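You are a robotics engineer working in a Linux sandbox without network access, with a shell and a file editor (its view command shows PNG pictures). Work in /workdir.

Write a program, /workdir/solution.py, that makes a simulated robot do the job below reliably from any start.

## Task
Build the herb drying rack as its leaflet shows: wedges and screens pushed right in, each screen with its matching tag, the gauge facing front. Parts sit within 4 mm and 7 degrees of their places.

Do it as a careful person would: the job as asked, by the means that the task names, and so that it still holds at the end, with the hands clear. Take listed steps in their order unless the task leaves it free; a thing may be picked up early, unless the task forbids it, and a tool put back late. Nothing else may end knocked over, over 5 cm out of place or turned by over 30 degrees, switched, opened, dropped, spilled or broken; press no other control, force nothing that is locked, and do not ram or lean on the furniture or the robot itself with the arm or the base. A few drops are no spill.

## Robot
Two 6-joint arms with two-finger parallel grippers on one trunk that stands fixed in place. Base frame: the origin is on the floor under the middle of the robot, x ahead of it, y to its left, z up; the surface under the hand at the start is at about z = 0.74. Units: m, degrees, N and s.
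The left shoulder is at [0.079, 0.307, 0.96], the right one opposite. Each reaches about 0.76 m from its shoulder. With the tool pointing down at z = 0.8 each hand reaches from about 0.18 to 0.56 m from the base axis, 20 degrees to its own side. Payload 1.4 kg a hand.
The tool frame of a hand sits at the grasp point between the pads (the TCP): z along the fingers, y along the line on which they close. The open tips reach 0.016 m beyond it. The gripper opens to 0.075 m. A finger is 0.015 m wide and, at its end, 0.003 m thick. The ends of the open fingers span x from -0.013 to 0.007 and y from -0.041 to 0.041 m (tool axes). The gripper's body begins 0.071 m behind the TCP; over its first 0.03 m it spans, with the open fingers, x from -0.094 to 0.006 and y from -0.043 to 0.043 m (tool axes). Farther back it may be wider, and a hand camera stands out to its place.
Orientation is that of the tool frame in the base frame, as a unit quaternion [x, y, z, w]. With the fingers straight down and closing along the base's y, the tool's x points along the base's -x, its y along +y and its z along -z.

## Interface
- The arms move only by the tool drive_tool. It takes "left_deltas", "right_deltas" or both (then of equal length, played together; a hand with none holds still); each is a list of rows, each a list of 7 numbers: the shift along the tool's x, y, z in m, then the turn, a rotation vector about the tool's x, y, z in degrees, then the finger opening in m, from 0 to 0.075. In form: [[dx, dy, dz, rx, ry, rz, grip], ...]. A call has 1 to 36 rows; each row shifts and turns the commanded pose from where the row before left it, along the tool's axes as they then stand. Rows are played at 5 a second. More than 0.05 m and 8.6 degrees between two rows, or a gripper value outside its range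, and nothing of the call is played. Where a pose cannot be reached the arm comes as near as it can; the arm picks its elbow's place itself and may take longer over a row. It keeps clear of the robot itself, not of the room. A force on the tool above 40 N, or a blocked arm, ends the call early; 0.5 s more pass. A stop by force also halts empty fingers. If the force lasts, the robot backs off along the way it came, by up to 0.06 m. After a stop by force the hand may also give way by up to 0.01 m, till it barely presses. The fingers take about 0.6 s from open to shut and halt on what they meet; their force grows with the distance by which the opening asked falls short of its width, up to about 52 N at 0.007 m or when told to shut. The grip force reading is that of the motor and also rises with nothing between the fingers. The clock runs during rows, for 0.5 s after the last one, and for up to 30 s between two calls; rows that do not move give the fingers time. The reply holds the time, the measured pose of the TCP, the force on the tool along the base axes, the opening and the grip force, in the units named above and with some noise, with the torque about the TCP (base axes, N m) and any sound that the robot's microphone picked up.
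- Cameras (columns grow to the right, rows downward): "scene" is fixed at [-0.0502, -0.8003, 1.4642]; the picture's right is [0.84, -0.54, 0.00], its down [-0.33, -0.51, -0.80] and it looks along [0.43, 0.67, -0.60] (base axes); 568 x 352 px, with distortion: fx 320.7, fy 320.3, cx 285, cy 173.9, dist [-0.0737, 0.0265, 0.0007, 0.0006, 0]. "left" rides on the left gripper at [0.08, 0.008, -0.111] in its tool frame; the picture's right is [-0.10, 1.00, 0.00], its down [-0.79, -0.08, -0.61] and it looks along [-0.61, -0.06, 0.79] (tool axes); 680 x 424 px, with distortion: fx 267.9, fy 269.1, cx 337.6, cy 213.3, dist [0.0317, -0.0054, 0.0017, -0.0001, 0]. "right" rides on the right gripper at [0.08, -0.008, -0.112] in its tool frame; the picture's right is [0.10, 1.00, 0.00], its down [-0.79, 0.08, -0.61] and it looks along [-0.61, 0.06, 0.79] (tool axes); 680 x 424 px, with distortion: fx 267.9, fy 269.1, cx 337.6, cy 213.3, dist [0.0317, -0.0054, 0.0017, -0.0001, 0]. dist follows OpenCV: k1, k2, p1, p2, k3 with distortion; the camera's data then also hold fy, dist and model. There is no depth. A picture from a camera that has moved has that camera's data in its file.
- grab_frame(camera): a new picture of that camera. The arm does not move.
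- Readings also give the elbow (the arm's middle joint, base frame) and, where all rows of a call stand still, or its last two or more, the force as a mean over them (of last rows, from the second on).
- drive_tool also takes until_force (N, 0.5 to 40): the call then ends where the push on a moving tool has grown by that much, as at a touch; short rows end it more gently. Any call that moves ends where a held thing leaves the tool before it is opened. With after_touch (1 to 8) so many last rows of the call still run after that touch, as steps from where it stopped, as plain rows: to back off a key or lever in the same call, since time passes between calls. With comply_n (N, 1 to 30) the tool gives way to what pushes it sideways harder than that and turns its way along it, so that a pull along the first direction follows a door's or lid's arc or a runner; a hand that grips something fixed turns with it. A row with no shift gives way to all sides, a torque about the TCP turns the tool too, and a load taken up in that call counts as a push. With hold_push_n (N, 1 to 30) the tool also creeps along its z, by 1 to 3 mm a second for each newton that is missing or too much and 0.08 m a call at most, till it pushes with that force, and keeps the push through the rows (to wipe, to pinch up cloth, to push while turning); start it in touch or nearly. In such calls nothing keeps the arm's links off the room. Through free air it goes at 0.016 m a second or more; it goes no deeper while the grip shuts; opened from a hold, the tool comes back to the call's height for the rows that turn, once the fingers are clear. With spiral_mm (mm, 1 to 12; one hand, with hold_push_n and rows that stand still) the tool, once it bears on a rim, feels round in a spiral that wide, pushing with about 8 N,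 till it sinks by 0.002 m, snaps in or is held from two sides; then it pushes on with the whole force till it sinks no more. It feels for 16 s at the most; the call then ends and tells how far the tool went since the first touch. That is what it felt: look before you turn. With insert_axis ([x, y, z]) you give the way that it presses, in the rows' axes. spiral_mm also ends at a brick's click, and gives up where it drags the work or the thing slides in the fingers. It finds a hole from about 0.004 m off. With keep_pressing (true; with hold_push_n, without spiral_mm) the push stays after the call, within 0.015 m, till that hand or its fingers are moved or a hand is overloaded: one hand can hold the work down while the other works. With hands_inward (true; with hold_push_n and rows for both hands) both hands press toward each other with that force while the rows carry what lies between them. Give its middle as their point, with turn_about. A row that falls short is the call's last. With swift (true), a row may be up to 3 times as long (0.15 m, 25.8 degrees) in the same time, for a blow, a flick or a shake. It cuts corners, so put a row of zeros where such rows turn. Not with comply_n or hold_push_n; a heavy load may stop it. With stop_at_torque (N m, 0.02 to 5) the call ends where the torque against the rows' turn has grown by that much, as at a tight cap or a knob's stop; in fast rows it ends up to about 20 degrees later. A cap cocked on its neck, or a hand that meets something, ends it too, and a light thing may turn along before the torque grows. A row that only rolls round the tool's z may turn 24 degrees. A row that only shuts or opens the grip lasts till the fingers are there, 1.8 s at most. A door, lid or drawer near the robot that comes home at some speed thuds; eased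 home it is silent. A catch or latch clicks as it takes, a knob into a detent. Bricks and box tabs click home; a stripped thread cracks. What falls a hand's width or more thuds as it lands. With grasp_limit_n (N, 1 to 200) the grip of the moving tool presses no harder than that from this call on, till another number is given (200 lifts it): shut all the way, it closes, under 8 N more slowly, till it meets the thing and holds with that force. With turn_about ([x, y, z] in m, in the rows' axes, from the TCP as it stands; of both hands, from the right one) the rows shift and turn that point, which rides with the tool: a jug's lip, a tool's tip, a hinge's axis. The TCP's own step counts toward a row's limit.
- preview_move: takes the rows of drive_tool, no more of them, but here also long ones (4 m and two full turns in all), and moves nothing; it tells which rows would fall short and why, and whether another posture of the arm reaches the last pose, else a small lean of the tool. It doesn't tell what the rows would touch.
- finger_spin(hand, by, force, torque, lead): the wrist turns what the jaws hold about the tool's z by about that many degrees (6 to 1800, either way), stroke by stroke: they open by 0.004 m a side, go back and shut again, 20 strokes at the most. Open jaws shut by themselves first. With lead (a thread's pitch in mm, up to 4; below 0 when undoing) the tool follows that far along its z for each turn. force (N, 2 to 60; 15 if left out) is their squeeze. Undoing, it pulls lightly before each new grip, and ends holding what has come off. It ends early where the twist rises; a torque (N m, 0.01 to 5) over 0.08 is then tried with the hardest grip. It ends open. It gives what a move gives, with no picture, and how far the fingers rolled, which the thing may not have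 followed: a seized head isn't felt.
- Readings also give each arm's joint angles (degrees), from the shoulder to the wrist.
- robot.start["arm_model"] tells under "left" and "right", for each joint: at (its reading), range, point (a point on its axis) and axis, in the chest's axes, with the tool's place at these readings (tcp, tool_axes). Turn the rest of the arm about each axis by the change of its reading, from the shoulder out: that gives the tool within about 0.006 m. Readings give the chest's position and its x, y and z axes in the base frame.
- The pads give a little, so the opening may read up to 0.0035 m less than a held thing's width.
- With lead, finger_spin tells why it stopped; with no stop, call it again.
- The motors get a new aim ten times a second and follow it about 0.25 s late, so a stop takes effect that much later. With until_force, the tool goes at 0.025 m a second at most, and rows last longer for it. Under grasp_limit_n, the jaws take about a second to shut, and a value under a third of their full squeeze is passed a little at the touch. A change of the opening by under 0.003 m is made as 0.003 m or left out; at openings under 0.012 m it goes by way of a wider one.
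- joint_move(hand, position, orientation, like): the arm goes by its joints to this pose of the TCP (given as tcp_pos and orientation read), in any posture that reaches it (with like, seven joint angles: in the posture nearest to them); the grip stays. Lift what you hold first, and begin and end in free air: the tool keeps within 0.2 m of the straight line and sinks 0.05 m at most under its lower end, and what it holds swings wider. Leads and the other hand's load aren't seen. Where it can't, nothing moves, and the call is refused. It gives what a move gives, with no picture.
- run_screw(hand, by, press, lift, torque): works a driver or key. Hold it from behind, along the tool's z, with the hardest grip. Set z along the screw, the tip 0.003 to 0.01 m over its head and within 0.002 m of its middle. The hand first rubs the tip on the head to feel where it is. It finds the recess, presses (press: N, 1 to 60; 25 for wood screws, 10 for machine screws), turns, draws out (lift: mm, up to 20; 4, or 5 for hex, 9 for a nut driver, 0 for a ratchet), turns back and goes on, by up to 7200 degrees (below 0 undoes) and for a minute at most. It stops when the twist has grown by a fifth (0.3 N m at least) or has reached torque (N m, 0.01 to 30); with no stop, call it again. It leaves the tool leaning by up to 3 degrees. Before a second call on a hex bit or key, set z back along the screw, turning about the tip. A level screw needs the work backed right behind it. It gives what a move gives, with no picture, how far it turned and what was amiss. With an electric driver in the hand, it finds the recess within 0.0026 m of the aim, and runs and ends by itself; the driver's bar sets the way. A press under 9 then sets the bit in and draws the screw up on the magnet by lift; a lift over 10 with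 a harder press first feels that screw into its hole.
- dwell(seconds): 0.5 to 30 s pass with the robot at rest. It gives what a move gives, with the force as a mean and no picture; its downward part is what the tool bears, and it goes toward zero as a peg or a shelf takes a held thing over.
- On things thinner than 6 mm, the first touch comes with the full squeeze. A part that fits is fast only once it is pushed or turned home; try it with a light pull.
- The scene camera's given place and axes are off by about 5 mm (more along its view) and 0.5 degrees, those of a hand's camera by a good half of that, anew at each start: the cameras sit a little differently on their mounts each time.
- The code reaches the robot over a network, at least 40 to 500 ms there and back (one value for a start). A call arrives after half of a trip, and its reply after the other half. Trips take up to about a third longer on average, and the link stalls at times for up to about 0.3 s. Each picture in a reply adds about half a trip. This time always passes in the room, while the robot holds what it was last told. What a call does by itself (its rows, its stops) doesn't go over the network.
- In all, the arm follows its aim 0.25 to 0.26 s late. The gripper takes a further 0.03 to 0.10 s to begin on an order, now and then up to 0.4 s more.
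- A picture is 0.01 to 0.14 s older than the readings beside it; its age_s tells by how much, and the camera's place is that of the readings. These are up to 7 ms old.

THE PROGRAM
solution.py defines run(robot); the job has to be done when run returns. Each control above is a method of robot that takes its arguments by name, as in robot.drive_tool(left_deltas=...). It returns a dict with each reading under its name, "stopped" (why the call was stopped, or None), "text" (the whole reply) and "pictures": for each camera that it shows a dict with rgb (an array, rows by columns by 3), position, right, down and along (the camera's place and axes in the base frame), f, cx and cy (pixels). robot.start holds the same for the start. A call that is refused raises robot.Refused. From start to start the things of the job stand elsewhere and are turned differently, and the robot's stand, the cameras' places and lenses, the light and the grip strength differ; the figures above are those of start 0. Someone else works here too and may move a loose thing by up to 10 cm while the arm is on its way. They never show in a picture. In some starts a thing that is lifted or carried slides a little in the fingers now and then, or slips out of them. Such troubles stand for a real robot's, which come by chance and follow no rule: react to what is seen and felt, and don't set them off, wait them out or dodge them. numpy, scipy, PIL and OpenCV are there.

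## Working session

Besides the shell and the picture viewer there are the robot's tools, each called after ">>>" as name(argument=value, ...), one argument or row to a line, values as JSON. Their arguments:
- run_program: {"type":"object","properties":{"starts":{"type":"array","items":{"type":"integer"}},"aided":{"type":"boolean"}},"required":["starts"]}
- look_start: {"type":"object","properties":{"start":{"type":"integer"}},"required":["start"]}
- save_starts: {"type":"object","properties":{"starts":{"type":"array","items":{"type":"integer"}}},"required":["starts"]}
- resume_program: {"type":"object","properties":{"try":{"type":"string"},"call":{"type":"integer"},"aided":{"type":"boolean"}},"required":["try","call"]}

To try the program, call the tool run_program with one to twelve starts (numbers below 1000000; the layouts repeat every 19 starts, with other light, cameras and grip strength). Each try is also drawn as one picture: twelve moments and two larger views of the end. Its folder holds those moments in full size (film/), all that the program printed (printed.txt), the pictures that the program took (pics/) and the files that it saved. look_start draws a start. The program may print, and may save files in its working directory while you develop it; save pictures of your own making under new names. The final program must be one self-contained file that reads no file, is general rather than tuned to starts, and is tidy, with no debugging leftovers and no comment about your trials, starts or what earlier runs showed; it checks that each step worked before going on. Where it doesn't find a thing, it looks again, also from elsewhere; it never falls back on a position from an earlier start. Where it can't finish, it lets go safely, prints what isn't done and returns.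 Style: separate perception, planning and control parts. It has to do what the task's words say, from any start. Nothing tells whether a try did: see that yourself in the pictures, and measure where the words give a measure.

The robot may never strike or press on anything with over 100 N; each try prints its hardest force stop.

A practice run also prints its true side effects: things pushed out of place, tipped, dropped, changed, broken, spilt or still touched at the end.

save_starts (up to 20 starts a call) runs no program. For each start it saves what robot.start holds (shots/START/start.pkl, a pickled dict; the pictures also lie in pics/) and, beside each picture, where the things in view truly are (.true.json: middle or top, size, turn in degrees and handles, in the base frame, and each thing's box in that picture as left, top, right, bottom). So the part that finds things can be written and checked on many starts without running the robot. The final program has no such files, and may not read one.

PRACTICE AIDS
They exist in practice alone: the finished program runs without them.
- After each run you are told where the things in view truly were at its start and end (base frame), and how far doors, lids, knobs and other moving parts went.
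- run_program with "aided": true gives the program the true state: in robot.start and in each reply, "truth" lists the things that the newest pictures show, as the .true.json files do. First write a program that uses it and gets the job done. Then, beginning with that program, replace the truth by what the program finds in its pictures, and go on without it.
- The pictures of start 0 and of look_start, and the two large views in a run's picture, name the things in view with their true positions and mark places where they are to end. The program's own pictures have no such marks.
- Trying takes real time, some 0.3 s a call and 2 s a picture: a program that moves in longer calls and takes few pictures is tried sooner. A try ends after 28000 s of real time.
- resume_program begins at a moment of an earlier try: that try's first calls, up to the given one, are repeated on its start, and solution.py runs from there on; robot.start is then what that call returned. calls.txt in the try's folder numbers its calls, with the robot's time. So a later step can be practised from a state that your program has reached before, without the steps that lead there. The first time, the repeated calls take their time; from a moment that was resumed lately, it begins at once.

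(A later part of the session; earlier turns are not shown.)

```bash
cd /workdir; cat src/25_parts.py; cat lb; cat db; ls dev runs | head -120
```

```text
@dataclass
class Pinch:
    """A pair of faces to hold: their normal and distance, spots between them, as x, y, z and cost,
    and whether the very tips of the fingers will do."""
    normal: np.ndarray
    width: float
    spots: list
    by_tips: bool = False


@dataclass(eq=False)
class Kind:
    """What is common to parts of one sort."""
    name: str
    shape: Shape
    pinches: list
    weight: float = 0.0                 # newtons
    way: np.ndarray = None              # in which it goes in, in its own axes
    depth: float = 0.0                  # from the mouth of its seat to the end
    tips: list = None                   # its points that have to find the way in
    rises: tuple = ((0, 0),)            # millimetres from the end, and by how many it is carried above its way there
    shortfalls: tuple = (0.0,)          # how far from the end it may be let go, to be pushed home later
    leans: tuple = (0.0,)               # angles about y at which it may be put in, to right itself
    symmetries: tuple = (np.eye(4),)
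    level: bool = False                 # whether it has to stay the right way up
    clamp: object = None                # what the fingers close on to squeeze it home

    def offset(self, distance):
        """Where it is, in its seat's axes, on the way in at a distance from the end."""
        return np.interp(distance, *np.transpose(self.rises) * MM) * Z - distance * self.way


def frame_kind():
    spots = [(side * x, 0, z, cost) for side in (1, -1)
             for x, z, cost in ((42, 168, 0.1), (25, 171, 0.05), (42, 152, 0.1), (42, 114, 0.1))]
    pinches = [Pinch(Y, 8, spots + [(0, 0, 171, 0), (0, 0, 186, 0.1)]), Pinch(X, 30, [(0, 0, 196, 0.5)])]
    pinches += [Pinch(X, 16, [(side * 42, 0, z, 0.4) for side in (1, -1) for z in (80, 118)])]
    return Kind("side frame", frame_shape(), pinches, 0.8, -Z, 18 * MM, [(-35, 0, -18), (35, 0, -18)])


def bar_kind():
    pinches = [Pinch(X, 48, [(0, y, z, abs(y) / 300) for y in range(-84, 85, 28) for z in (4, 8, 12)]),
               Pinch(Z, 16, [(x, y, 8, 0.2 + abs(y) / 300) for x in (-15, 15) for y in (-40, 0, 40)])]
    return Kind("top bar", bar_shape(), pinches, 0.8, -Z, 35 * MM, [(0, -FRAME_OFFSET, 0), (0, FRAME_OFFSET, 0)],
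                symmetries=(np.eye(4), turn(Z, np.pi)), level=True)


def wedge_kind():
    pinches = [Pinch(X, 13, [(-12, y, z, 0) for y in (-4, 0, 4) for z in (15, 18, 20)]),
               Pinch(Y, 14, [(x, 0, z, 0) for x in (-12, -15) for z in (6, 12, 18)]),
               Pinch(Z, 24, [(-12, y, 12, 0.1) for y in (-4, 0, 4)])]
    head_and_tenon = Shape([block((-32, 16), 14, (9, 19)), block((-32, 32), 8, (0, 8.5))])
    clamp = Kind("wedge and tenon", head_and_tenon, [Pinch(X, 48, [(-8, y, z, 0) for y in (-3, 0, 3) for z in (12, 14, 16)])])
    return Kind("wedge", wedge_shape(), pinches, 0.05, X, 24 * MM, [(17, 0, 4), (-5, 0, 4)],
                ((19, 0), (26, 0.8), (31, 5)), (19 * MM,), clamp=clamp)


def screen_kind(herb):
    pinches = [Pinch(Y, 14.6, [(x, 0, z, cost) for x, cost in ((-51, 0), (-56, 0.03), (-61, 0.12)) for z in (8, 10, 12)]),
               Pinch(Y, 26, [(-50, 44, 10, 0.5)]), Pinch(X, 6, [(-37, side * 73, 10, 0.7) for side in (1, -1)])]
    return Kind(herb + " screen", screen_shape(herb), pinches, 0.6, X, 101 * MM, [(67, -66, 0), (67, 66, 0)],
                ((25, 0), (60, 4)), (0.0, 25 * MM), level=True)


def tag_kind(herb):
    pinches = [Pinch(Y, 36, [(0, 0, 20, 0), (0, 0, 23, 0.05)]),
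               Pinch(X, 4, [(0, y, 21, abs(y) / 200) for y in (-11, 0, 11)]),
               Pinch(Y, 36, [(side * x, 0, z, 0) for side in (1, -1) for x in (4.5, 5.5, 6.5, 7.5) for z in (19, 23)], True)]
    return Kind(herb + " tag", tag_shape(herb), pinches, 0.03, -Z, 12 * MM, [(0, -6, 0), (0, 6, 0)], leans=(0.0, -5 * DEG, 5 * DEG))


def gauge_kind():
    pinches = [Pinch(Y, 44, [(0, 0, 40, 0)]), Pinch(X, 14, [(0, 0, 40, 0), (0, 0, 52, 0.05), (0, 12, 44, 0.1), (0, -12, 44, 0.1)])]
    return Kind("gauge", gauge_shape(), pinches, 0.4, -Z, 13 * MM, [(0, -5, 0), (0, 5, 0)])


@dataclass(eq=False)
class Seat:
    """A part's place in the rack: its pose on the base, the seats of the parts that hold it, the part
    once it is there, whether that was seen to be right, and the grips that came to nothing."""
    name: str
    kind: Kind
    nominal: np.ndarray
    holders: tuple = ()
    part: object = None
    done: bool = False
    failed_grips: tuple = ()


def leaflet_seats():
    """The seats in the order of the leaflet's steps."""
    frame, wedge = frame_kind(), wedge_kind()
    frames = (Seat("right frame", frame, shift_mm(0, -FRAME_OFFSET, BASE_TOP)),
              Seat("left frame", frame, shift_mm(0, FRAME_OFFSET, BASE_TOP) @ turn(Z, np.pi)))
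    bar = Seat("top bar", bar_kind(), shift_mm(z=BAR_UNDERSIDE), frames)
    seats = [*frames, bar]
    for side, seat in zip(("right", "left"), frames):
        pinned = seat.nominal @ shift_mm(0, -1.5, BAR_TOP - BASE_TOP) @ turn(Z, -np.pi / 2)
        seats.append(Seat(side + " wedge", wedge, pinned, (seat,)))
    for level, herb in enumerate(HERBS):
        screen = Seat(herb + " screen", screen_kind(herb), shift_mm(-16, 0, FIRST_RUNNER + level * RUNNER_PITCH), frames)
        seats += [screen, Seat(herb + " tag", tag_kind(herb), screen.nominal @ shift_mm(-48.7, 44, 4), (screen,))]
    return [*seats, Seat("gauge", gauge_kind(), shift_mm(z=BAR_TOP - 13), (bar,))]


# Where the board's own holders keep parts, as far as they do.
HOLDER_POSES = {
    "side frame": [shift_mm(90, 337, 22), shift_mm(90, 393, 22) @ turn(Z, np.pi)],
    "nettle tag": [shift_mm(-115, 334, 5)], "calendula tag": [shift_mm(-115, 396, 5)],
    "lavender tag": [shift_mm(-45, 334, 5)], "chamomile tag": [shift_mm(-45, 396, 5)],
    "gauge": [shift_mm(80, -395, 5) @ turn(Z, quarter * np.pi / 2) for quarter in range(4)],
}


#!/bin/bash
# brief log: lb RUN [from call] [to call]
d=$(ls -d /workdir/runs/$1* | head -1); grep -a "==== \|plan \|!!\|SEATED\|ERR\|UNMATCHED\|STOPPED\|TEXT\|DRIFT\|Trace\|Error\|path \|search\|stir\|FAILED" $d/log.txt | awk -v a=${2:-0} -v b=${3:-99999} '{c=substr($2,2)+0} c>=a&&c<=b' | cut -c7-230 | sed 's/trim \[[^]]*\] //; s/ f \[[^]]*\]//; s/  */ /g; s/ nominal.*//; s/ short 0//; s/Setback the//' | sed -E '/plan /s/\.[0-9]([ |)])/\1/g' | cut -c1-150
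#!/bin/bash
# dev build: db [checkpoint] [extra settings]
cd /workdir; ck=None; [ -n "$1" ] && [ "$1" != - ] && ck="'$(ls /workdir/runs/$1)'"
python3 build.py dev/hooks.py dev/traces.py dev/run_steps.py "CK=$ck;STEPS=14;${2:-pass}" && tail -1 solution.py && python3 -c "import ast;ast.parse(open('/workdir/solution.py').read())"
dev:
data.py
e1.py
e2.py
e3.py
e4.py
e5.py
e6.py
e7.py
e8.py
e9.py
ed.py
explib.py
g1.py
g2.py
g3.py
g4.py
g5.py
h1.py
hooks.py
k1.py
k2.py
k3.py
k4.py
k5.py
k6.py
k7.py
kin.py
kin2.py
lay.py
lib0.py
m1.py
m2.py
m3.py
m4.py
m5.py
meas.py
mmodel.py
p1.py
r1.py
rp.py
run_data.py
run_exp1.py
run_exp2.py
run_exp3.py
run_exp4.py
run_exp5.py
run_exp6.py
run_steps.py
run_survey.py
s1.py
sh.py
show.py
sol.py
survey1.py
survey2.py
t1.py
t10.py
t11.py
t12.py
t13.py
t14.py
t2.py
t20.py
t21.py
t22.py
t23.py
t3.py
t4.py
t5.py
t6.py
t7.py
t8.py
t9.py
traces.py
vis.py
x1.py
x2.py
x3.py
zo.py
zr.py

runs:
002_start0
003_start0
004_start0
005_start0
006_start12
006_start2
006_start6
007_start0
008_start1
008_start11
008_start15
008_start16
008_start3
008_start4
008_start5
008_start7
008_start8
008_start9
009_start0
010_start0
010_start21
011_start0
012_start0
013_start0
013_start19
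014_start0
015_start0
016_start0
017_start0
018_start0
019_start0
020_start0
021_start0
022_start0
023_start0
024_start0
025_start0
```

```bash
cd /workdir; for s in 2 3 6; do echo == $s; grep -n -i "setback" runs/035_start$s/printed.txt | cut -c1-160; done
```

```text
== 2
1:Setback: the nettle tag isn't seen in the hand
2:Setback: the nettle tag isn't seen in the hand
3:Setback: the nettle tag isn't seen in the hand
4:Setback: the nettle tag isn't seen in the hand
5:Setback: the calendula tag isn't seen in the hand
6:Setback: the lavender tag has shifted in the fingers
7:Setback: the lavender tag isn't where it was
8:Setback: the chamomile tag isn't seen in the hand
9:Setback: the chamomile tag isn't seen in the hand
10:Setback: the chamomile tag isn't seen in the hand
11:Setback: the chamomile tag isn't seen in its seat
12:Setback: no way was found to handle the chamomile tag
13:Setback: the chamomile tag isn't seen in the hand
14:Setback: the chamomile screen isn't seen in the hand
== 3
1:Setback: the calendula tag isn't seen in the hand
2:Setback: the right hand doesn't get to its place
3:Setback: the fingers did not close on the chamomile screen
4:Setback: the chamomile screen isn't where it was
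5:Setback: the right hand doesn't get to its place
== 6
1:Setback: the right arm was stopped: stopped in row 8 (right hand): the held thing left the tool; the commanded pose is now the measured one
2:Setback: the nettle tag isn't seen in the hand
3:Setback: the nettle tag isn't seen in the hand
4:Setback: the nettle tag isn't seen in the hand
5:Setback: the nettle tag isn't seen in the hand
6:Setback: the nettle tag isn't seen in the hand
7:Setback: the calendula tag isn't seen in the hand
8:Setback: the calendula tag isn't seen in the hand
9:Setback: the calendula tag isn't seen in the hand
10:Setback: the calendula tag isn't seen in the hand
11:Setback: the calendula tag isn't seen in the hand
12:Setback: the calendula tag isn't seen in the hand
13:Setback: the calendula tag isn't seen in the hand
14:Setback: the calendula tag isn't seen in the hand
15:Setback: the calendula tag isn't seen in the hand
16:Setback: the calendula tag isn't seen in the hand
17:Setback: the calendula tag isn't seen in the hand
18:Setback: the calendula tag isn't seen in the hand
19:Setback: the calendula tag isn't seen in the hand
20:Setback: the calendula tag isn't seen in the hand
21:Setback: the calendula tag isn't seen in the hand
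```

```bash
cd /workdir; ./lb 035_start2 560 | head -120
```

```text
c565 SEATED lavender screen off (-0.9 1.1 0.2|-0.0 -0.2 -0.0)
c565 ==== STEP lavender tag
c565 plan lavender tag l4 c1.10 (-45 327 35|-89 -19 -0) > (10 39 159|-90 -20 0)
c575 ERR laven [ 3. -2.9 9.1] tilt 2/1
c575 !!  lavender tag has shifted in the fingers
c578 SEATED lavender screen off (-1.0 1.1 0.2|0.2 -0.4 0.1)
c578 plan lavender tag l4 c3.42 (-46 327 59|-89 -19 -0) > (5 285 21|-89 -19 0)
c580 ERR laven [ 2.4 -4.9 8. ] tilt 1/1
c594 ERR laven [ 3.1 -3.5 -0.2] tilt 0/0
c594 plan lavender tag l36 c0.78 (-1 286 21|1 -40 -0) > (-0 44 150|0 -40 0)
c597 ERR laven [ 3.3 -3.8 -0.2] tilt 0/0
c597 !!  lavender tag isn't where it was
c600 SEATED lavender screen off (-0.9 1.1 -0.0|0.3 -0.1 0.2)
c600 search lavender tag
c609 plan lavender tag l36 c0.83 (-0 290 25|0 -55 0) > (0 45 154|0 -55 0)
c642 SEATED lavender tag off (0.0 -0.1 0.4|0.6 1.3 -0.3)
c642 ==== STEP chamomile screen
c642 plan chamomile screen r14 c0.48 (27 -204 22|-0 -15 0) > (4 0 184|-0 -14 -0)
c673 SEATED chamomile screen off (-0.9 -0.9 -0.1|0.1 -0.0 -0.1)
c673 ==== STEP chamomile tag
c673 plan chamomile tag l4 c1.24 (-44 401 35|-90 -25 -0) > (9 48 196|-89 -25 0)
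c676 ERR chamo [ 3.8 1.4 -0.7] tilt 0/0
c685 ERR chamo [ 2.9 1.4 -0. ] tilt 2/0
c689 !!  chamomile tag isn't seen in the hand
c692 SEATED chamomile screen off (-1.0 -0.9 -0.1|-0.0 -0.2 0.1)
c692 plan chamomile tag l4 c0.00 (6 47 215|-90 -24 0) > (9 48 196|-88 -23 -0)
c695 !!  chamomile tag isn't seen in the hand
c698 SEATED chamomile screen off (-0.8 -1.0 -0.0|0.0 -0.2 -0.2)
c698 plan chamomile tag l4 c0.00 (8 47 214|-89 -24 -0) > (10 46 196|-88 -24 -0)
c701 !!  chamomile tag isn't seen in the hand
c704 SEATED chamomile screen off (-1.1 -1.1 -0.1|0.2 -0.1 -0.2)
c704 plan chamomile tag l4 c0.00 (9 47 214|-89 -24 -0) > (10 48 196|-89 -23 0)
c721 stir err [-8.5 2.1 2.1] rem 2.0/12 side [-8.9 3.1 -0.1 -9. 3.1 -0. ]
c726 TEXT heard: thud
c727 ERR chamo [ 86.8 -0.2 179.2] tilt 0/90 chamo [4.9 2.5 0.2] tilt 0/0
c729 ERR chamo [ 88.7 -0.1 179.2] tilt 0/90 chamo [6.9 2.6 0.3] tilt 0/0
c731 ERR chamo [6.9 2.5 0.3] tilt 0/0
c733 ERR chamo [6.9 1.6 0.2] tilt 0/0
c733 !!  chamomile tag isn't seen in its seat
c736 ERR chamo [6.9 2.8 0.2] tilt 0/0
c738 ERR chamo [6.9 2.5 0.2] tilt 0/0
c738 search chamomile tag
c740 ERR chamo [6.9 2.3 0.2] tilt 0/0
c742 ERR chamo [6.9 2.8 0.2] tilt 0/0
c744 ERR chamo [6.9 2.1 0.2] tilt 0/0
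c746 ERR chamo [6.8 2.6 0.4] tilt 0/0
c748 ERR chamo [6.8 1.8 0.4] tilt 0/0
c748 plan chamomile tag None
c748 !! Setback no way was found to handle the chamomile tag
c749 plan chamomile tag l36 c5.77 (-87 42 15|-168 39 0) > (-125 -175 25|-69 -50 0)
c753 ERR chamo [6.8 1.8 0.4] tilt 0/0
c766 ERR chamo [6.9 1.5 0.5] tilt 0/0
c768 ERR chamo [-1.8 2.9 -0.4] tilt 1/1 chamo [6.9 1.5 0.5] tilt 0/0
c776 ERR chamo [-2.2 3.5 -0.4] tilt 0/0 chamo [6.9 1.5 0.5] tilt 0/0
c776 plan chamomile tag r4 c0.67 (-119 -186 31|20 20 0) > (11 39 198|-89 19 0)
c780 ERR chamo [-1.4 3.5 -0.4] tilt 1/0 chamo [6.9 1.4 0.5] tilt 0/0
c792 ERR chamo [-1.1 3.3 -0.8] tilt 1/0 chamo [6.9 1.4 0.5] tilt 0/0
c795 ERR chamo [6.9 1.8 0.5] tilt 0/0
c796 ERR chamo [6.9 1.8 0.5] tilt 0/0
c796 !!  chamomile tag isn't seen in the hand
c801 SEATED chamomile screen off (-5.8 -1.6 0.4|0.2 -0.3 -0.0)
c801 plan push chamomile screen l14 c0.18 (-3 -2 169|0 -75 -0) > (1 -0 169|0 -75 -0)
c808 ERR chamo [-0.2 0.3 9. ] tilt 16/0
c811 stir err [-3.8 -3.9 4.5] rem 7.5/101 side [ 1. -2.7 7.1 0. -2.7 6. ]
c813 stir err [-3.8 -3.1 3.8] rem 5.1/101 side [ 0.2 -2.6 6.6 0. -2.6 5.6]
c815 stir err [-3. -3.4 3.6] rem 3.2/101 side [ 0.2 -2.9 6.6 0. -2.9 6.2]
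c817 stir err [-3. -2.9 3.4] rem 3.1/101 side [ 0.2 -2.5 5.8 0. -2.5 5.7]
c819 stir err [-3.2 -2.2 3.1] rem 3.2/101 side [ 0. -1.9 5.6 0. -1.9 5.3]
c821 stir err [-3.1 -3.3 2.7] rem 3.0/101 side [ 0.1 -2.7 5.2 0. -2.7 4.9]
c826 ERR chamo [9.5 2.5 0.1] tilt 0/0
c828 SEATED chamomile screen off (-14.0 -0.6 -0.6|0.4 -0.1 -0.1)
c828 plan push chamomile screen l14 c0.18 (-12 -1 168|0 -75 -0) > (1 -0 169|0 -75 -0)
c839 !!  chamomile screen isn't seen in the hand
c847 SEATED right frame off (0.4 -0.2 0.1|0.0 0.1 0.0)
c849 SEATED left frame off (-0.7 0.0 -0.3|-0.0 0.1 -0.0)
c849 ==== ROUND False
c862 ==== END ['chamomile screen'] True
c862 {'plan_path': (159, 28), 'picture': (194, 10), 'fuse': (194, 210), 'find_board': (1, 1), 'ranked_views': (88, 41), 'scan': (3, 15), 'lying_places
```

```bash
cd /workdir; cat dev/traces.py dev/run_steps.py; wc dev/hooks.py
```

```text
_trace(Handler,'take','observe','insert','hand_over','set_down','push_home','squeeze_home','seek','advance','back_out')
_trace(Scout,'search'); _trace(Builder,'recover','locate','sits_right'); _trace(Builder,'next_move','choose',quiet=True)
def _ts(t): return None if t is None else '%s%d c%.2f %s > %s short %d'%(t.arm.side[0],t.grip.width/MM,t.cost,_ps(t.source.pose@t.grip.tool@turn(Y,np.pi)),_ps(t.target.pose@t.grip.tool@turn(Y,np.pi)),t.target.short/MM)
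def _after(owner,name,note):
    f=getattr(owner,name) if owner else globals()[name]
    def g(*a,**k):
        r=f(*a,**k); note(r,*a,**k); return r
    setattr(owner,name,g) if owner else globals().__setitem__(name,g)
_after(None,'plan_transfer',lambda t,w,p,*a:_log('plan',p.name,_ts(t)))
_after(None,'plan_push',lambda t,w,p,*a:_log('plan push',p.name,_ts(t)))
_after(None,'plan_squeeze',lambda t,w,p,*a:_log('plan squeeze',p.name,_ts(t)))
_after(Rig,'shut_fingers',lambda r,s,arm,*a:_log('  width %.1f force %.0f'%(arm.opening/MM,_D.reply[arm.side+'_finger_force'])))
_D.course=None
_after(Course,'__init__',lambda r,c,*a:setattr(_D,'course',c))
def _state(what):
    def f(r,rig,arm,*a,**k):
        c=_D.course; o=rig.orders[arm]; e=(tool_pose(arm.joints)-tool_pose(o.aim))[:3,3]/MM
        s='' if c is None or c.part.parent is not arm else 'rem %.1f/%.0f side %s'%(c.remaining()/MM,c.mouth/MM,(transform(c.part.pose,c.tips)-transform(c.pose(c.remaining()),c.tips)).ravel()/MM)
        if s or what.startswith('settle') or rig.world.load_of(arm): _log(' ',what,'err',e,'trim',o.trim/DEG,'f',_D.reply[arm.side+'_force'],s)
    return f
_after(Rig,'stir',_state('stir')); _after(Rig,'relax',_state('relax')); _after(Rig,'try_travel',_state('travel'))
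_settle=Rig.settle; _D.settling=False
def _settle2(*a,**k):
    _D.settling=True
    try: _settle(*a,**k)
    except Setback:
        _state('settle FAILED')(None,*a); _overlay(a[0].world,a[0].picture(a[1]),'%03d_stuck'%_D.n); raise
    finally: _D.settling=False
    _state('settle')(None,*a)
Rig.settle=_settle2
_after(Rig,'glide',lambda r,*a,**k:_D.settling or _state('glide')(r,*a))
_after(Builder,'sits_right',lambda r,b,p:_log('SEATED',p.seat.name,'off',_ps(invert(seat_pose(b.world,p.seat))@p.pose),'nominal',_ps(invert(b.world.base.pose@p.seat.nominal)@p.pose)))
_pp=plan_path
def plan_path(w,arm,goal,opening,*a):
    t=_time.process_time(); r=_pp(w,arm,goal,opening,*a); t=_time.process_time()-t
    if t>3 or r is None: _D.goal=(arm.side,goal); _log('path',arm.side,'%.0fs'%t,'NONE' if r is None else 'ok'); _checkpoint(_D.rig,'path%d'%_time.process_time())
    return r
_after(Rig,'__init__',lambda r,s,*a:setattr(_D,'rig',s))
_D.off={}
def _drift(r,rig,arm,*a,**k):
    o=rig.orders[arm]; e=(tool_pose(arm.joints)-tool_pose(o.aim))[:3,3]/MM
    if length(e)>9 and length(e-_D.off.get(arm.side,0))>9: _log('DRIFT',arm.side,e,'aim',o.aim/DEG,'is',arm.joints/DEG,_ps(commanded_pose(arm,o.aim))); _D.off[arm.side]=e; _checkpoint(rig,'drift')
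_after(Rig,'try_travel',_drift)
class _Stop(Exception): pass
def run(robot):
    robot=_begin(robot)
    if CK: rig=_restore(CK,robot); world=rig.world
    else: world=World(robot.start); rig=Rig(robot,world)
    _keep_start(); b=Builder(rig); trusted={s for s in world.seats if s.done}; begun=set(trusted); nm=b.next_move; n0=len(begun)
    def next_move():
        seat=next(s for s in world.seats if not s.done)
        if seat in trusted: trusted.remove(seat); seat.done=True; return
        if seat not in begun:
            if len(begun)-n0>=STEPS: raise _Stop()
            if not begun: _report(world)
            begun.add(seat); _log('==== STEP',seat.name); _checkpoint(rig,'%02d'%world.seats.index(seat))
        nm()
    b.next_move=next_move; gt=b.go_through_steps
    def go(): r=gt(); _log('==== ROUND',r); _checkpoint(rig,'round'); return r
    b.go_through_steps=go
    try:
        b.build(); undone=[s.name for s in world.seats if not s.done]; ok=b.clear_hands(); print('UNDONE' if undone else 'BUILT',undone[:1],ok); _log('==== END',undone[:1],ok)
    except _Stop: _checkpoint(rig,'stop')
    except Exception: _log(_tb.format_exc()[-1500:]); print("CRASH")
    import resource; _report(world); _log('MEM',resource.getrusage(resource.RUSAGE_SELF).ru_maxrss//1024); _profile()
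 126  652 8550 dev/hooks.py
```

```bash
cd /workdir; ./lg 035_start2 170 | awk '{c=substr($1,2)+0; if (c==0) c=substr($2,2)+0} c>=704&&c<=734' | head -60; ls runs/035_start2 | head -40 | tr '\n' ' '; ls runs/035_start2 | wc -l
```

```text
c704 pic 159 right OK 0.86 chas 0.81/0.3/1006 chat 0.46/0.3/88
c704 -> True
c704 SEATED chamomile screen off (-1.1 -1.1 -0.1|0.2 -0.1 -0.2) nominal (-0.4 -0.6 0.2|0.1 0.0 -0.2)
c704 plan chamomile tag l4 c0.00 (9.2 47.6 214.9|-89.1 -24.4 -0.1) > (10.0 48.4 196.4|-89.1 -23.9 0.6) short 0
c704 insert chamomile tag
c705 travel err [-0.7 0.2 -3.3] f [2.0, -2.5, 0.7] rem 15.8/12 side [-0.3 0.6 -0. -0.3 0.6 -0. ]
c706 pic 160 left OK 0.60 cals 0.37/-0.5/471 lavs 0.36/-0.1/700 chat 0.65/-0.4/114
c707 pic 161 left OK 0.58 cals 0.38/-0.4/471 lavs 0.31/-0.2/687 chat 0.75/-0.4/110
c707 observe 
c709 pic 162 right OK 0.75 racb 0.38/-0.6/200 chat 0.63/0.3/219
c709 LEAN 0.1
c709 seek 
c718 settle err [-3.7 3. -2.3] f [-7.2, 5.8, -2.4] rem 11.7/12 side [-3.9 3.4 -0.1 -3.9 3.4 0. ]
c719 glide err [-5.9 2.9 -3.8] f [-6.5, 4.2, -0.9] rem 5.2/12 side [-6. 4. -0.1 -6. 4. -0. ]
c719 -> True
c719 advance 
c720 glide err [-7.5 2.1 2.6] f [2.3, -2.4, 5.3] rem 2.7/12 side [-7.5 3.3 -0.1 -7.5 3.3 -0. ]
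c721 stir err [-8.5 2.1 2.1] f [-0.7, 0.9, 2.5] rem 2.0/12 side [-8.9 3.1 -0.1 -9. 3.1 -0. ]
c722 glide err [-8.6 2.3 1.4] f [0.8, -1.1, 4.5] rem 1.4/12 side [-9. 3.3 -0.1 -9. 3.3 -0. ]
c723 glide err [-8.5 2.6 1. ] f [-1.1, 0.3, 4.9] rem 0.9/12 side [-9.3 3.4 -0.1 -9.3 3.4 -0. ]
c724 relax err [-0.9 -0.3 2.6] f [6.5, -4.1, 3.4] rem 3.6/12 side [-10.3 2.7 -0. -10.3 2.7 -0. ]
c726 TEXT heard: thud
c727 pic 163 left OK 0.47 cals 0.20/-0.5/464 lavs 0.15/-0.5/519 lavt -0.05/0.3/121 chas 0.12/0.3/644 chat -0.37/-0.6/125
c727 ERR chamo [ 86.8 -0.2 179.2] tilt 0/90 chamo [4.9 2.5 0.2] tilt 0/0
c727 sits_right chamomile tag
c729 pic 164 left OK 0.51 sidf 0.24/-0.0/747 chat -0.12/-0.2/269
c729 ERR chamo [ 88.7 -0.1 179.2] tilt 0/90 chamo [6.9 2.6 0.3] tilt 0/0
c731 pic 165 right OK 0.63 nett 0.17/0.6/134 chas -0.09/-0.1/1525 chat 0.27/-0.6/258
c731 ERR chamo [6.9 2.5 0.3] tilt 0/0
c733 pic 166 left OK 0.69 chat 0.43/-0.8/242
c733 ERR chamo [6.9 1.6 0.2] tilt 0/0
c733 !! Setback the chamomile tag isn't seen in its seat
c733 recover 
c734 locate chamomile tag [chamomile tag]
bad_082.pkl bad_085.pkl bad_086.pkl bad_088.pkl bad_089.pkl bad_091.pkl bad_107.pkl bad_151.pkl bad_152.pkl bad_154.pkl bad_155.pkl bad_157.pkl bad_158.pkl calls.txt ck_00_c42.pkl ck_01_c69.pkl ck_02_c94.pkl ck_03_c161.pkl ck_04_c235.pkl ck_05_c316.pkl ck_06_c361.pkl ck_07_c423.pkl ck_08_c480.pkl ck_09_c518.pkl ck_10_c565.pkl ck_11_c642.pkl ck_12_c673.pkl ck_path76_c181.pkl ck_round_c849.pkl film film.png log.txt o_001.jpg o_002.jpg o_003.jpg o_004.jpg o_005.jpg o_006.jpg o_007.jpg o_008.jpg 230
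```

```bash
cd /workdir; cat dev/hooks.py; cat dev/zo.py dev/sh.py
```

```text
# ---- dev hooks ----
import time as _time, pickle as _pickle, os as _os, sys as _sys, traceback as _tb, functools as _ft
np.set_printoptions(precision=1,suppress=True,linewidth=220)
class _D: depth=0; n=0; calls=0; t0=_time.process_time(); truth={}; robot=None; world=None; prof={}; save=True; raw=[]; out=_sys.stdout
def _log(*a): print('%5.0f c%-4d'%(_time.process_time()-_D.t0,_D.calls)+' '*_D.depth,*a,flush=True,file=_D.out)
def _short(v):
    if isinstance(v,Body): return v.name
    if isinstance(v,Arm): return v.side
    if isinstance(v,Seat): return '['+v.name+']'
    if isinstance(v,np.ndarray) and v.shape==(4,4): return _ps(v)
    if isinstance(v,(bool,np.bool_,str,type(None),int)): return str(v)
    if isinstance(v,float): return '%.4f'%v
    return '.'
def _ps(T):
    e=Rotation.from_matrix(T[:3,:3]).as_euler('ZYX',degrees=True); return '(%.1f %.1f %.1f|%.1f %.1f %.1f)'%(*(T[:3,3]/MM),*e)
def _trace(owner,*names,quiet=False):
    for name in names:
        f=getattr(owner,name) if owner else globals()[name]
        def g(*a,_f=f,_n=name,**k):
            if not quiet: _log(_n,' '.join(s for s in map(_short,[*a,*k.values()]) if s!='.')); _D.depth+=1
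            t=_time.process_time()
            for x in a:
                if isinstance(x,Part): _D.part=x
            try:
                r=_f(*a,**k)
                if not quiet and _short(r) not in('.','None'): _log('->',_short(r))
                return r
            except Setback as e:
                if not getattr(e,'told',0): _log('!! Setback',e); e.told=1
                raise
            finally:
                if not quiet: _D.depth-=1
                p=_D.prof.setdefault(_n,[0,0]); p[0]+=1; p[1]+=_time.process_time()-t
        setattr(owner,name,g) if owner else globals().__setitem__(name,g)
def _overlay(world,pic,name,sc=1.5):
    im=(255*np.clip(pic.light,0,1)**(0.75/2.2)).astype(np.uint8)[:,:,::-1]
    im=cv2.resize(im,None,fx=sc,fy=sc,interpolation=cv2.INTER_CUBIC); sight=Sight(world,pic.arm)
    for b in world.bodies:
        if b.known:
            e=sight.visible(pic.pose,b,b.shape.edges); uv=pic.lens.pixels(transform(invert(pic.pose)@b.pose,e.points))
            f=pic.fits.get(b); col=(255,255,0) if f is None or f.score>=GOOD_FIT else (0,0,255)
            for p in (uv+.5)*sc-.5: cv2.circle(im,(int(round(p[0]*8)),int(round(p[1]*8))),5,col,-1,cv2.LINE_AA,3)
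    im=np.ascontiguousarray(im[::-1,::-1]); cv2.putText(im,name,(5,18),0,0.6,(0,255,255),2); cv2.imwrite('o_'+name+'.jpg',im,[1,88])
_fuse=World.fuse
def _fuse2(self,pic,bodies=None):
    before=_snapshot(_D.rig) if _D.save and hasattr(_D,'rig') else None
    hv={b:b.value for b in self.bodies if isinstance(b.parent,Arm)}; _fuse(self,pic); r=pic.matched; _D.n+=1
    if before and (KEEP_ALL or not r or any(isinstance(b.parent,Arm) and b.parent is pic.arm and f.edges<0.5 for b,f in pic.fits.items())):
        before.update(rgb=_D.reply['pictures'][pic.arm.side]['rgb'],side=pic.arm.side,start=None); _pickle.dump(before,open('bad_%03d.pkl'%_D.n,'wb'))
    _log('pic',_D.n,pic.arm.side,'OK' if r else 'UNMATCHED','%.2f'%Fit.joined(pic.fits.values()).edges,' '.join('%s %.2f/%.1f/%d'%(b.name[:3]+b.name.split()[-1][0],f.edges,f.colour,f.extent) for b,f in pic.fits.items() if f.extent>(0 if b.held or b is getattr(_D,'part',None) else 100 if f.score<GOOD_FIT else 9999)))
    if self.parts[2].seat and abs(self.parts[2].pose[1,3]-getattr(_D,'lean',0))>1*MM: _D.lean=self.parts[2].pose[1,3]; _log('    LEAN %.1f'%(_D.lean/MM))
    for b,v in hv.items():
        d=pose_twist(invert(PAD)@b.value@invert(v)@PAD)/(MM,MM,MM,DEG,DEG,DEG)
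        if np.abs(d).max()>1: _log('    in hand moved',d)
    if _D.save: _overlay(self,pic,'%03d'%_D.n); _errs(self)
    return r
World.fuse=_fuse2
_TN={'wedge':'wedge key','gauge':'humidity gauge'}
def _errs(w):
    ts=[t for t in getattr(_D,'reply',{}).get('truth') or [] if isinstance(t,dict)]
    for t in ts:
        if t['name']=='rack base': _D.base=np.array(t['centre'])
    p=getattr(_D,'part',None); out=[]
    if p is None or not hasattr(_D,'base'): return
    c=getattr(_D,'course',None)
    for b in [p]+([h for h in c.holders if h is not w.base] if c and c.part is p else []):
        cand=[(w.robot.pose[:3,:3]@(t['centre']-_D.base)+w.base.centre,t) for t in ts if t['name']==_TN.get(b.name,b.name)]
        if cand and b.known:
            q,t=min(cand,key=lambda c:length(c[0]-b.centre))
            if length(q-b.centre)>3*MM or b.held and abs(t['tilt']-np.arccos(min(abs(b.pose[2,2]),1))/DEG)>2.5: out.append('%s %s tilt %.0f/%d'%(b.name[:5],(b.centre-q)/MM,np.arccos(min(abs(b.pose[2,2]),1))/DEG,t['tilt']))
    if out: _log('    ERR',*out)
_KEYS={'time','truth','stopped','chest position','chest axes'}|{s+'_'+k for s in SIDES for k in ('tcp_pos','orientation','force','moment','grip_width','finger_force','joint angles','elbow','mean force')}|{s+" joints allow a turn about the tool's z of" for s in SIDES}
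class _Robot:
    def __init__(s,r): s.r=r; s.start=r.start; s.Refused=r.Refused
    def __getattr__(s,n):
        def f(**k):
            rep=getattr(s.r,n)(**k); _D.calls+=1
            for t in rep.get('truth') or []:
                if isinstance(t,dict): _D.truth.setdefault((t['name'],_D.calls),[]).append(t)
            _D.reply=rep
            if rep.get('stopped'): _log('STOPPED',rep['stopped'])
            for l in rep['text'].split('\n') if n=='drive_tool' else ():
                if l.split(':')[0] not in _KEYS: _log('TEXT',l[:200])
            return rep
        return f
def _report(world):
    R=invert(world.robot.pose); _log('board',_ps(R))
    for b in world.bodies[1:]:
        c=max([k[1] for k in _D.truth if k[0].split()[-1]==b.name.split()[-1] and k[0].split()[0] in b.name+' humidity' or k[0]=='wedge key'==b.name+' key'],default=None)
        ts=[t for k,v in _D.truth.items() if k[1]==c and (k[0]==b.name or b.name in k[0]) for t in v]
        p=place_of(R,b.centre); t=min(ts,key=lambda t:length(p-t['centre'])) if ts else None
        _log('  %-17s'%b.name,b.known,_ps(b.pose),'' if t is None else 'truth c%d d=%s yaw %.0f (est %.0f) tilt %s'%(c,(p-t['centre'])/MM,t['yaw'],Rotation.from_matrix((R@b.pose)[:3,:3]).as_euler('ZYX',degrees=True)[0]-90,t['tilt']))
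def _profile(): _log({k:(v[0],round(v[1])) for k,v in _D.prof.items()})
def _snapshot(rig):
    w=rig.world; e=w.estimate
    return dict(values=e.values(),cov=e.covariance.copy(),calls=_D.calls,n=_D.n,parents=[e.frames.index(f.parent) if f.parent in e.frames else None for f in e.frames],
      known=[b.known for b in w.bodies],seats=[None if p.seat is None else w.seats.index(p.seat) for p in w.parts],
      arms=[(a.joints,a.heading_drift,a.opening,vars(rig.orders[a]),None) for a in w.arms],goal=getattr(_D,'goal',None),start=_D.start,grips=[None if p.grip is None else vars(p.grip) for p in w.parts])
def _checkpoint(rig,name): _pickle.dump(_snapshot(rig),open('ck_%s_c%d.pkl'%(name.replace(' ','_'),_D.calls),'wb'))
def _restore(path,robot=None):
    d=_pickle.load(open(path,'rb')); _D.ck=d
    if d['start'] is None:
        import glob; d['start']=_pickle.load(open(_os.path.dirname(path)+'/start.pkl','rb'))
    _D.start=d['start']; w=World(d['start']); e=w.estimate
    for f,v,p in zip(e.frames,d['values'],d['parents']): f.value=v; f.parent=None if p is None else e.frames[p]
    w.searching=False; w.disturbed=True; e.covariance=d["cov"]; _D.calls=d['calls']; _D.n=d['n']
    for b,k in zip(w.bodies,d['known']): b.known=k
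    for p,s in zip(w.parts,d['seats']):
        if s is not None: p.seat=w.seats[s]; w.seats[s].part=p; w.seats[s].done=True
    for p in w.parts:
        if p.name=='top bar' and p.pose[2,2]<0: p.value=p.value@shift_mm(z=8)@turn(X,np.pi)@shift_mm(z=-8)
    class R: start=d['start']
    rig=Rig(R,w); rig.robot=robot
    for a,(j,h,o,c,g) in zip(w.arms,d['arms']):
        a.joints,a.heading_drift,a.opening=j,h,o
        if g is None: vars(rig.orders[a]).update(c)
        else: rig.orders[a].restart(solve_joints(invert(ARM_ROOTS[a.side])@c)); rig.orders[a].opening=g
    for p,g in zip(w.parts,d.get('grips',[])): p.grip=g and Grips(**g)
    return rig
def _begin(robot):
    _D.start={k:v for k,v in robot.start.items() if k!='truth'}; _D.t0=_time.process_time(); _D.out=open('log.txt','w'); return _Robot(robot)
def _keep_start(): _pickle.dump(_D.start,open('start.pkl','wb'))
KEEP_ALL=False
_trace(Scout,'find_board','scan','examine','find')
_trace(Rig,'park')
_trace(None,'lying_places','ranked_views','plan_path',quiet=True); _trace(World,'fuse','picture',quiet=True)
"""zo.py RUN scale n,x,y,half ... : zoomed overlay crops -> v/a.png"""
import sys,cv2,numpy as np,glob
run=glob.glob('/workdir/runs/'+sys.argv[1]+'*')[0]; size=int(sys.argv[2]); ims=[]
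for a in sys.argv[3:]:
    n,x,y,h=map(int,a.split(',')); im=cv2.imread(f'{run}/o_{n:03d}.jpg'); im=cv2.copyMakeBorder(im,h,h,h,h,0)
    ims.append(cv2.resize(im[y:y+2*h,x:x+2*h],(size,size),interpolation=cv2.INTER_CUBIC))
cv2.imwrite('/workdir/v/a.png',np.hstack(ims))
"""sh.py run cols scale n1 n2 ... : sheet of overlays -> v/a.png"""
import sys,cv2,numpy as np,glob
run=glob.glob('/workdir/runs/'+sys.argv[1]+'*')[0]; cols=int(sys.argv[2]); sc=float(sys.argv[3])
ims=[cv2.resize(cv2.imread(f'{run}/o_{int(n):03d}.jpg'),None,fx=sc,fy=sc,interpolation=cv2.INTER_AREA) for n in sys.argv[4:]]
while len(ims)%cols: ims.append(ims[0]*0)
cv2.imwrite('/workdir/v/a.png',np.vstack([np.hstack(ims[i:i+cols]) for i in range(0,len(ims),cols)]))
```

```bash
cd /workdir; python3 dev/sh.py 035_start2 2 0.8 161 162 163 165
```

```text
(no output)
```

View /workdir/v/a.png

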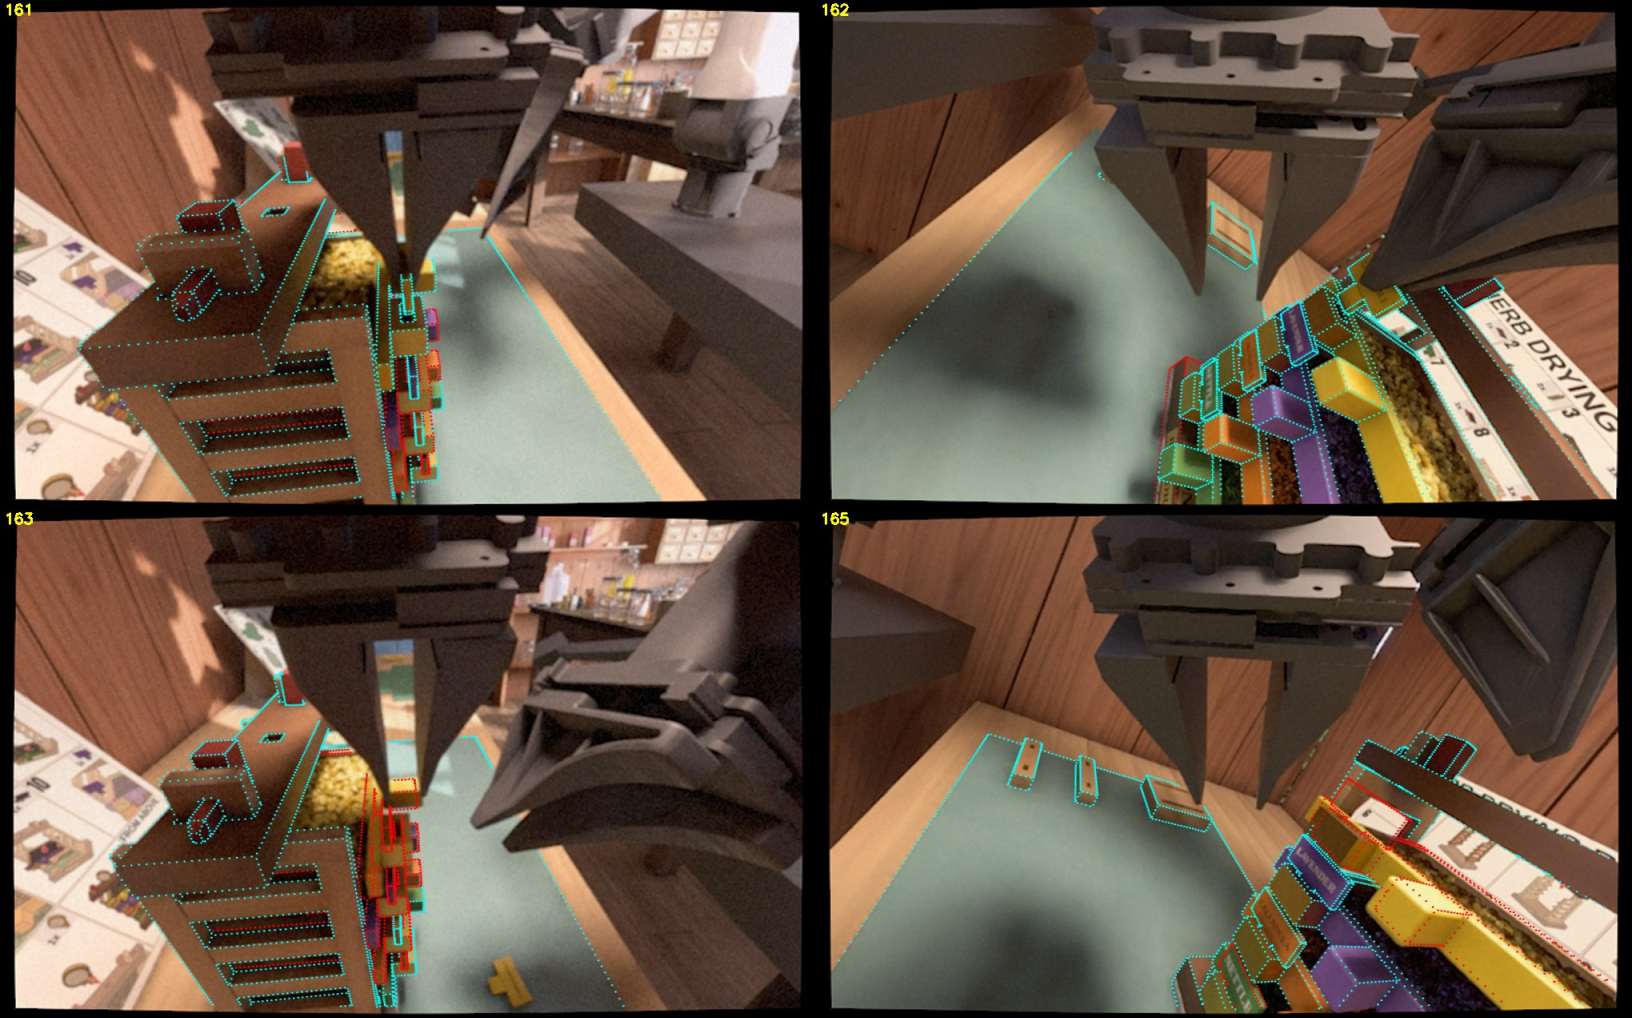

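```bash
cd /workdir; sed -n 1,75p src/30_arm.py | grep -v '^$' | sed -n 28,75p; grep -n "FINGER_SECTIONS" -A14 src/*.py | sed -n 1,5p | cut -c1-200; grep -n "def bar_shape" -A12 src/20_shapes.py; grep -n "def screen_shape" -A16 src/20_shapes.py;  grep -n "def tag_shape" -A6 src/20_shapes.py; grep -n "^[A-Z_, ]* = " src/20_shapes.py | cut -c1-140
```

```text
    dip = np.arctan2(-m[..., 2, 0], m[..., 0, 0])
    roll = np.arctan2(-m[..., 1, 2], m[..., 1, 1])
    out = length(place[..., :2]) - LINKS[1, 0] - LINKS[4, 0] * np.cos(dip)
    up = place[..., 2] + LINKS[4, 0] * np.sin(dip)
    upper, fore = length(LINKS[2]), length(LINKS[3])
    bend = np.arccos(np.clip((out ** 2 + up ** 2 - upper ** 2 - fore ** 2) / (2 * upper * fore), -1, 1))
    shoulder = np.arctan2(out, up) - np.arctan2(fore * np.sin(bend), upper + fore * np.cos(bend))
    elbow = bend - np.arctan2(LINKS[3, 0], LINKS[3, 2])
    return np.stack([heading, shoulder, elbow, dip - shoulder - elbow, swing, roll], -1)
def joint_room(joints):
    """How far the joints are from their stops and the elbow from being stretched."""
    stops = np.minimum(joints - JOINT_LIMITS[:, 0], JOINT_LIMITS[:, 1] - joints).min(-1)
    return np.minimum(stops, (joints[..., 2] + np.arctan2(LINKS[3, 0], LINKS[3, 2])) / 2 - 4 * DEG)
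def joint_twists(poses):
    """The twist of the tool, about the arm's root, for a turn of each joint."""
    axes = (poses[..., :6, :3, :3] @ JOINT_AXES[:, :, None])[..., 0]
    return np.concatenate([np.cross(poses[..., :6, :3, 3], axes), axes], -1)
LINK_MASSES = np.array([0, 1.0, 0.9, 0.45, 0.4, 0.6])
LINK_MIDDLES = np.array([[0, 0, 0], [0, 0, 132], [122, 0, 30], [37, 0, 20], [0, 0, 0], [76, 0, -4]]) * MM
def gravity_torques(poses):
    middles = (poses[..., :6, :3, :3] @ LINK_MIDDLES[:, :, None])[..., 0] + poses[..., :6, :3, 3]
    twists = joint_twists(poses)
    rises = twists[..., :, None, 2] + np.cross(twists[..., :, None, 3:], middles[..., None, :, :])[..., 2]
    return -9.81 * (np.triu(rises) @ LINK_MASSES)
# A joint's true angle differs from its reading by an offset, by sag under the torque that it bears,
# by backlash and by a remainder that changes from posture to posture.  These are the terms' usual
# sizes and spreads, six to a row.
JOINT_ERROR_USUAL = np.array([[0, 0, 0, 0, 0, 0], [0, 0.05, 0.01, 0.36, 0.6, 0.3],
                              [-0.09, 0, 0, 0.12, 0.1, 0], [0, 0, 0, 0, 0, 0]]).ravel() * DEG
JOINT_ERROR_SPREAD = np.array([[0.5, 0.6, 0.6, 1.8, 1.8, 1.8], [0, 0.04, 0.04, 0.15, 0.25, 0.3],
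                               [0.04, 0, 0, 0.06, 0.06, 0.05], [0.05, 0.04, 0.04, 0.08, 0.08, 0.1]]).ravel() * DEG
src/30_arm.py:90:FINGER_SECTIONS = np.array([[16, -4, 2.5], [0, -19, 4.5], [-10, -28, 6.5], [-20, -38, 10], [-32, -50, 15.5],
src/30_arm.py-91-                            [-41, -63, 19.5], [-48, -80, 22], [-52, -96, 23], [-70, -96, 28]]) * MM
src/30_arm.py-92-FINGER_FRONT = 7 * MM
src/30_arm.py-93-PAD_SPOTS = np.array([[-1, 0, 11], [-3, 0, 6], [-5, 0, 1]]) * MM
src/30_arm.py-94-PAD = make_pose(PAD_SPOTS[1])
218:def bar_shape():
219-    slots = [block(32, about(side * FRAME_OFFSET, 10), 40) for side in (1, -1)]
220-    return Shape(hollowed(block(48, 196, (0, 16), "cherry"), *slots, block(11.8, 11.8, 40)))
221-
222-
223-def wedge_shape():
224-    """A wedge: the pin points along x, and ends in a bevel."""
225-    root, tip = (np.array([(x, -y, 0.3), (x, y, 0.3), (x, y, z), (x, -y, z)]) * MM for x, y, z in ((14.8, 3, 7.8), (18.5, 1.8, 5)))
226-    middle = np.array([12, 0, 4]) * MM
227-    bevel = [line_samples(start, end, unit(start + end - 2 * middle), 1000 + number, 1.5 * MM)
228-             for number, (start, end) in enumerate([*zip(root, tip), *zip(tip, np.roll(tip, 1, 0))])]
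229-    return Shape([block((-18.1, -5.5), 13.3, (0.3, 23.6), "red"), block((-5.5, 14.8), 6, (0.3, 7.8), "red")],
230-                 spacing=1.5, bulk=[block((14.8, 18.5), 3.6, (0.3, 5))], round_edges=bevel)
233:def screen_shape(herb):
234-    """A screen: the handle points along -x."""
235-    tray = hollowed(block((-34, 67.2), 132, (0, 12), "pine"), block((-35, 61.2), 120, 40))
236-    socket = hollowed(block((-57, -40), about(44, 26), (0, 16), "brass"), block(about(-48.8, 7), about(44, 15), (3, 20)))
237-    front = [block((-40, -34), 151.6, (0, 16), herb), block((-68, -40), 14.6, (0.5, 15.5), herb)]
238-    bed = Shape([block((-34, 61.2), 120, (0, 9), herb + " bed")]).faces
239-    return Shape(front + tray + socket, bulk=[block((-34, 61.2), 120, (0, 9))], round_faces=[bed[bed.outward[:, 2] > 0]])
240-
241-
242-def tag_shape(herb):
243-    """A tag: its face looks along -x."""
244-    return Shape([block(4, 36, (12, 28), herb), block(3.9, 12, (0, 12), herb)], spacing=1.5)
245-
246-
247-def gauge_shape():
248-    """The gauge: its dial looks along -x."""
249-    middle, radius, depth = 40, 22, 14
242:def tag_shape(herb):
243-    """A tag: its face looks along -x."""
244-    return Shape([block(4, 36, (12, 28), herb), block(3.9, 12, (0, 12), herb)], spacing=1.5)
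245-
246-
247-def gauge_shape():
248-    """The gauge: its dial looks along -x."""
40:VIEW_DIRECTIONS = sphere_directions(200).astype(np.float32)
180:BOARD_THICKNESS = 12
181:BASE_TOP = 26                   # heights over the board
182:BAR_UNDERSIDE = BASE_TOP + 178
183:BAR_TOP = BAR_UNDERSIDE + 16
184:FIRST_RUNNER = BASE_TOP + 22
185:RUNNER_PITCH = 38
186:FRAME_OFFSET = 72
187:SWAY_PIVOT = 16 * MM            # the frames are loose in the base, and can lean sideways about this height
188:LARGEST_SWAY = 11 * MM          # at the top
189:WEDGED_WIDTH = 21 * MM          # over a tenon and the head of a wedge that is right in
190:BASE_PLACE = shift_mm(75, 0, 0)
191:HERBS = ("nettle", "calendula", "lavender", "chamomile")       # from the bottom up
```

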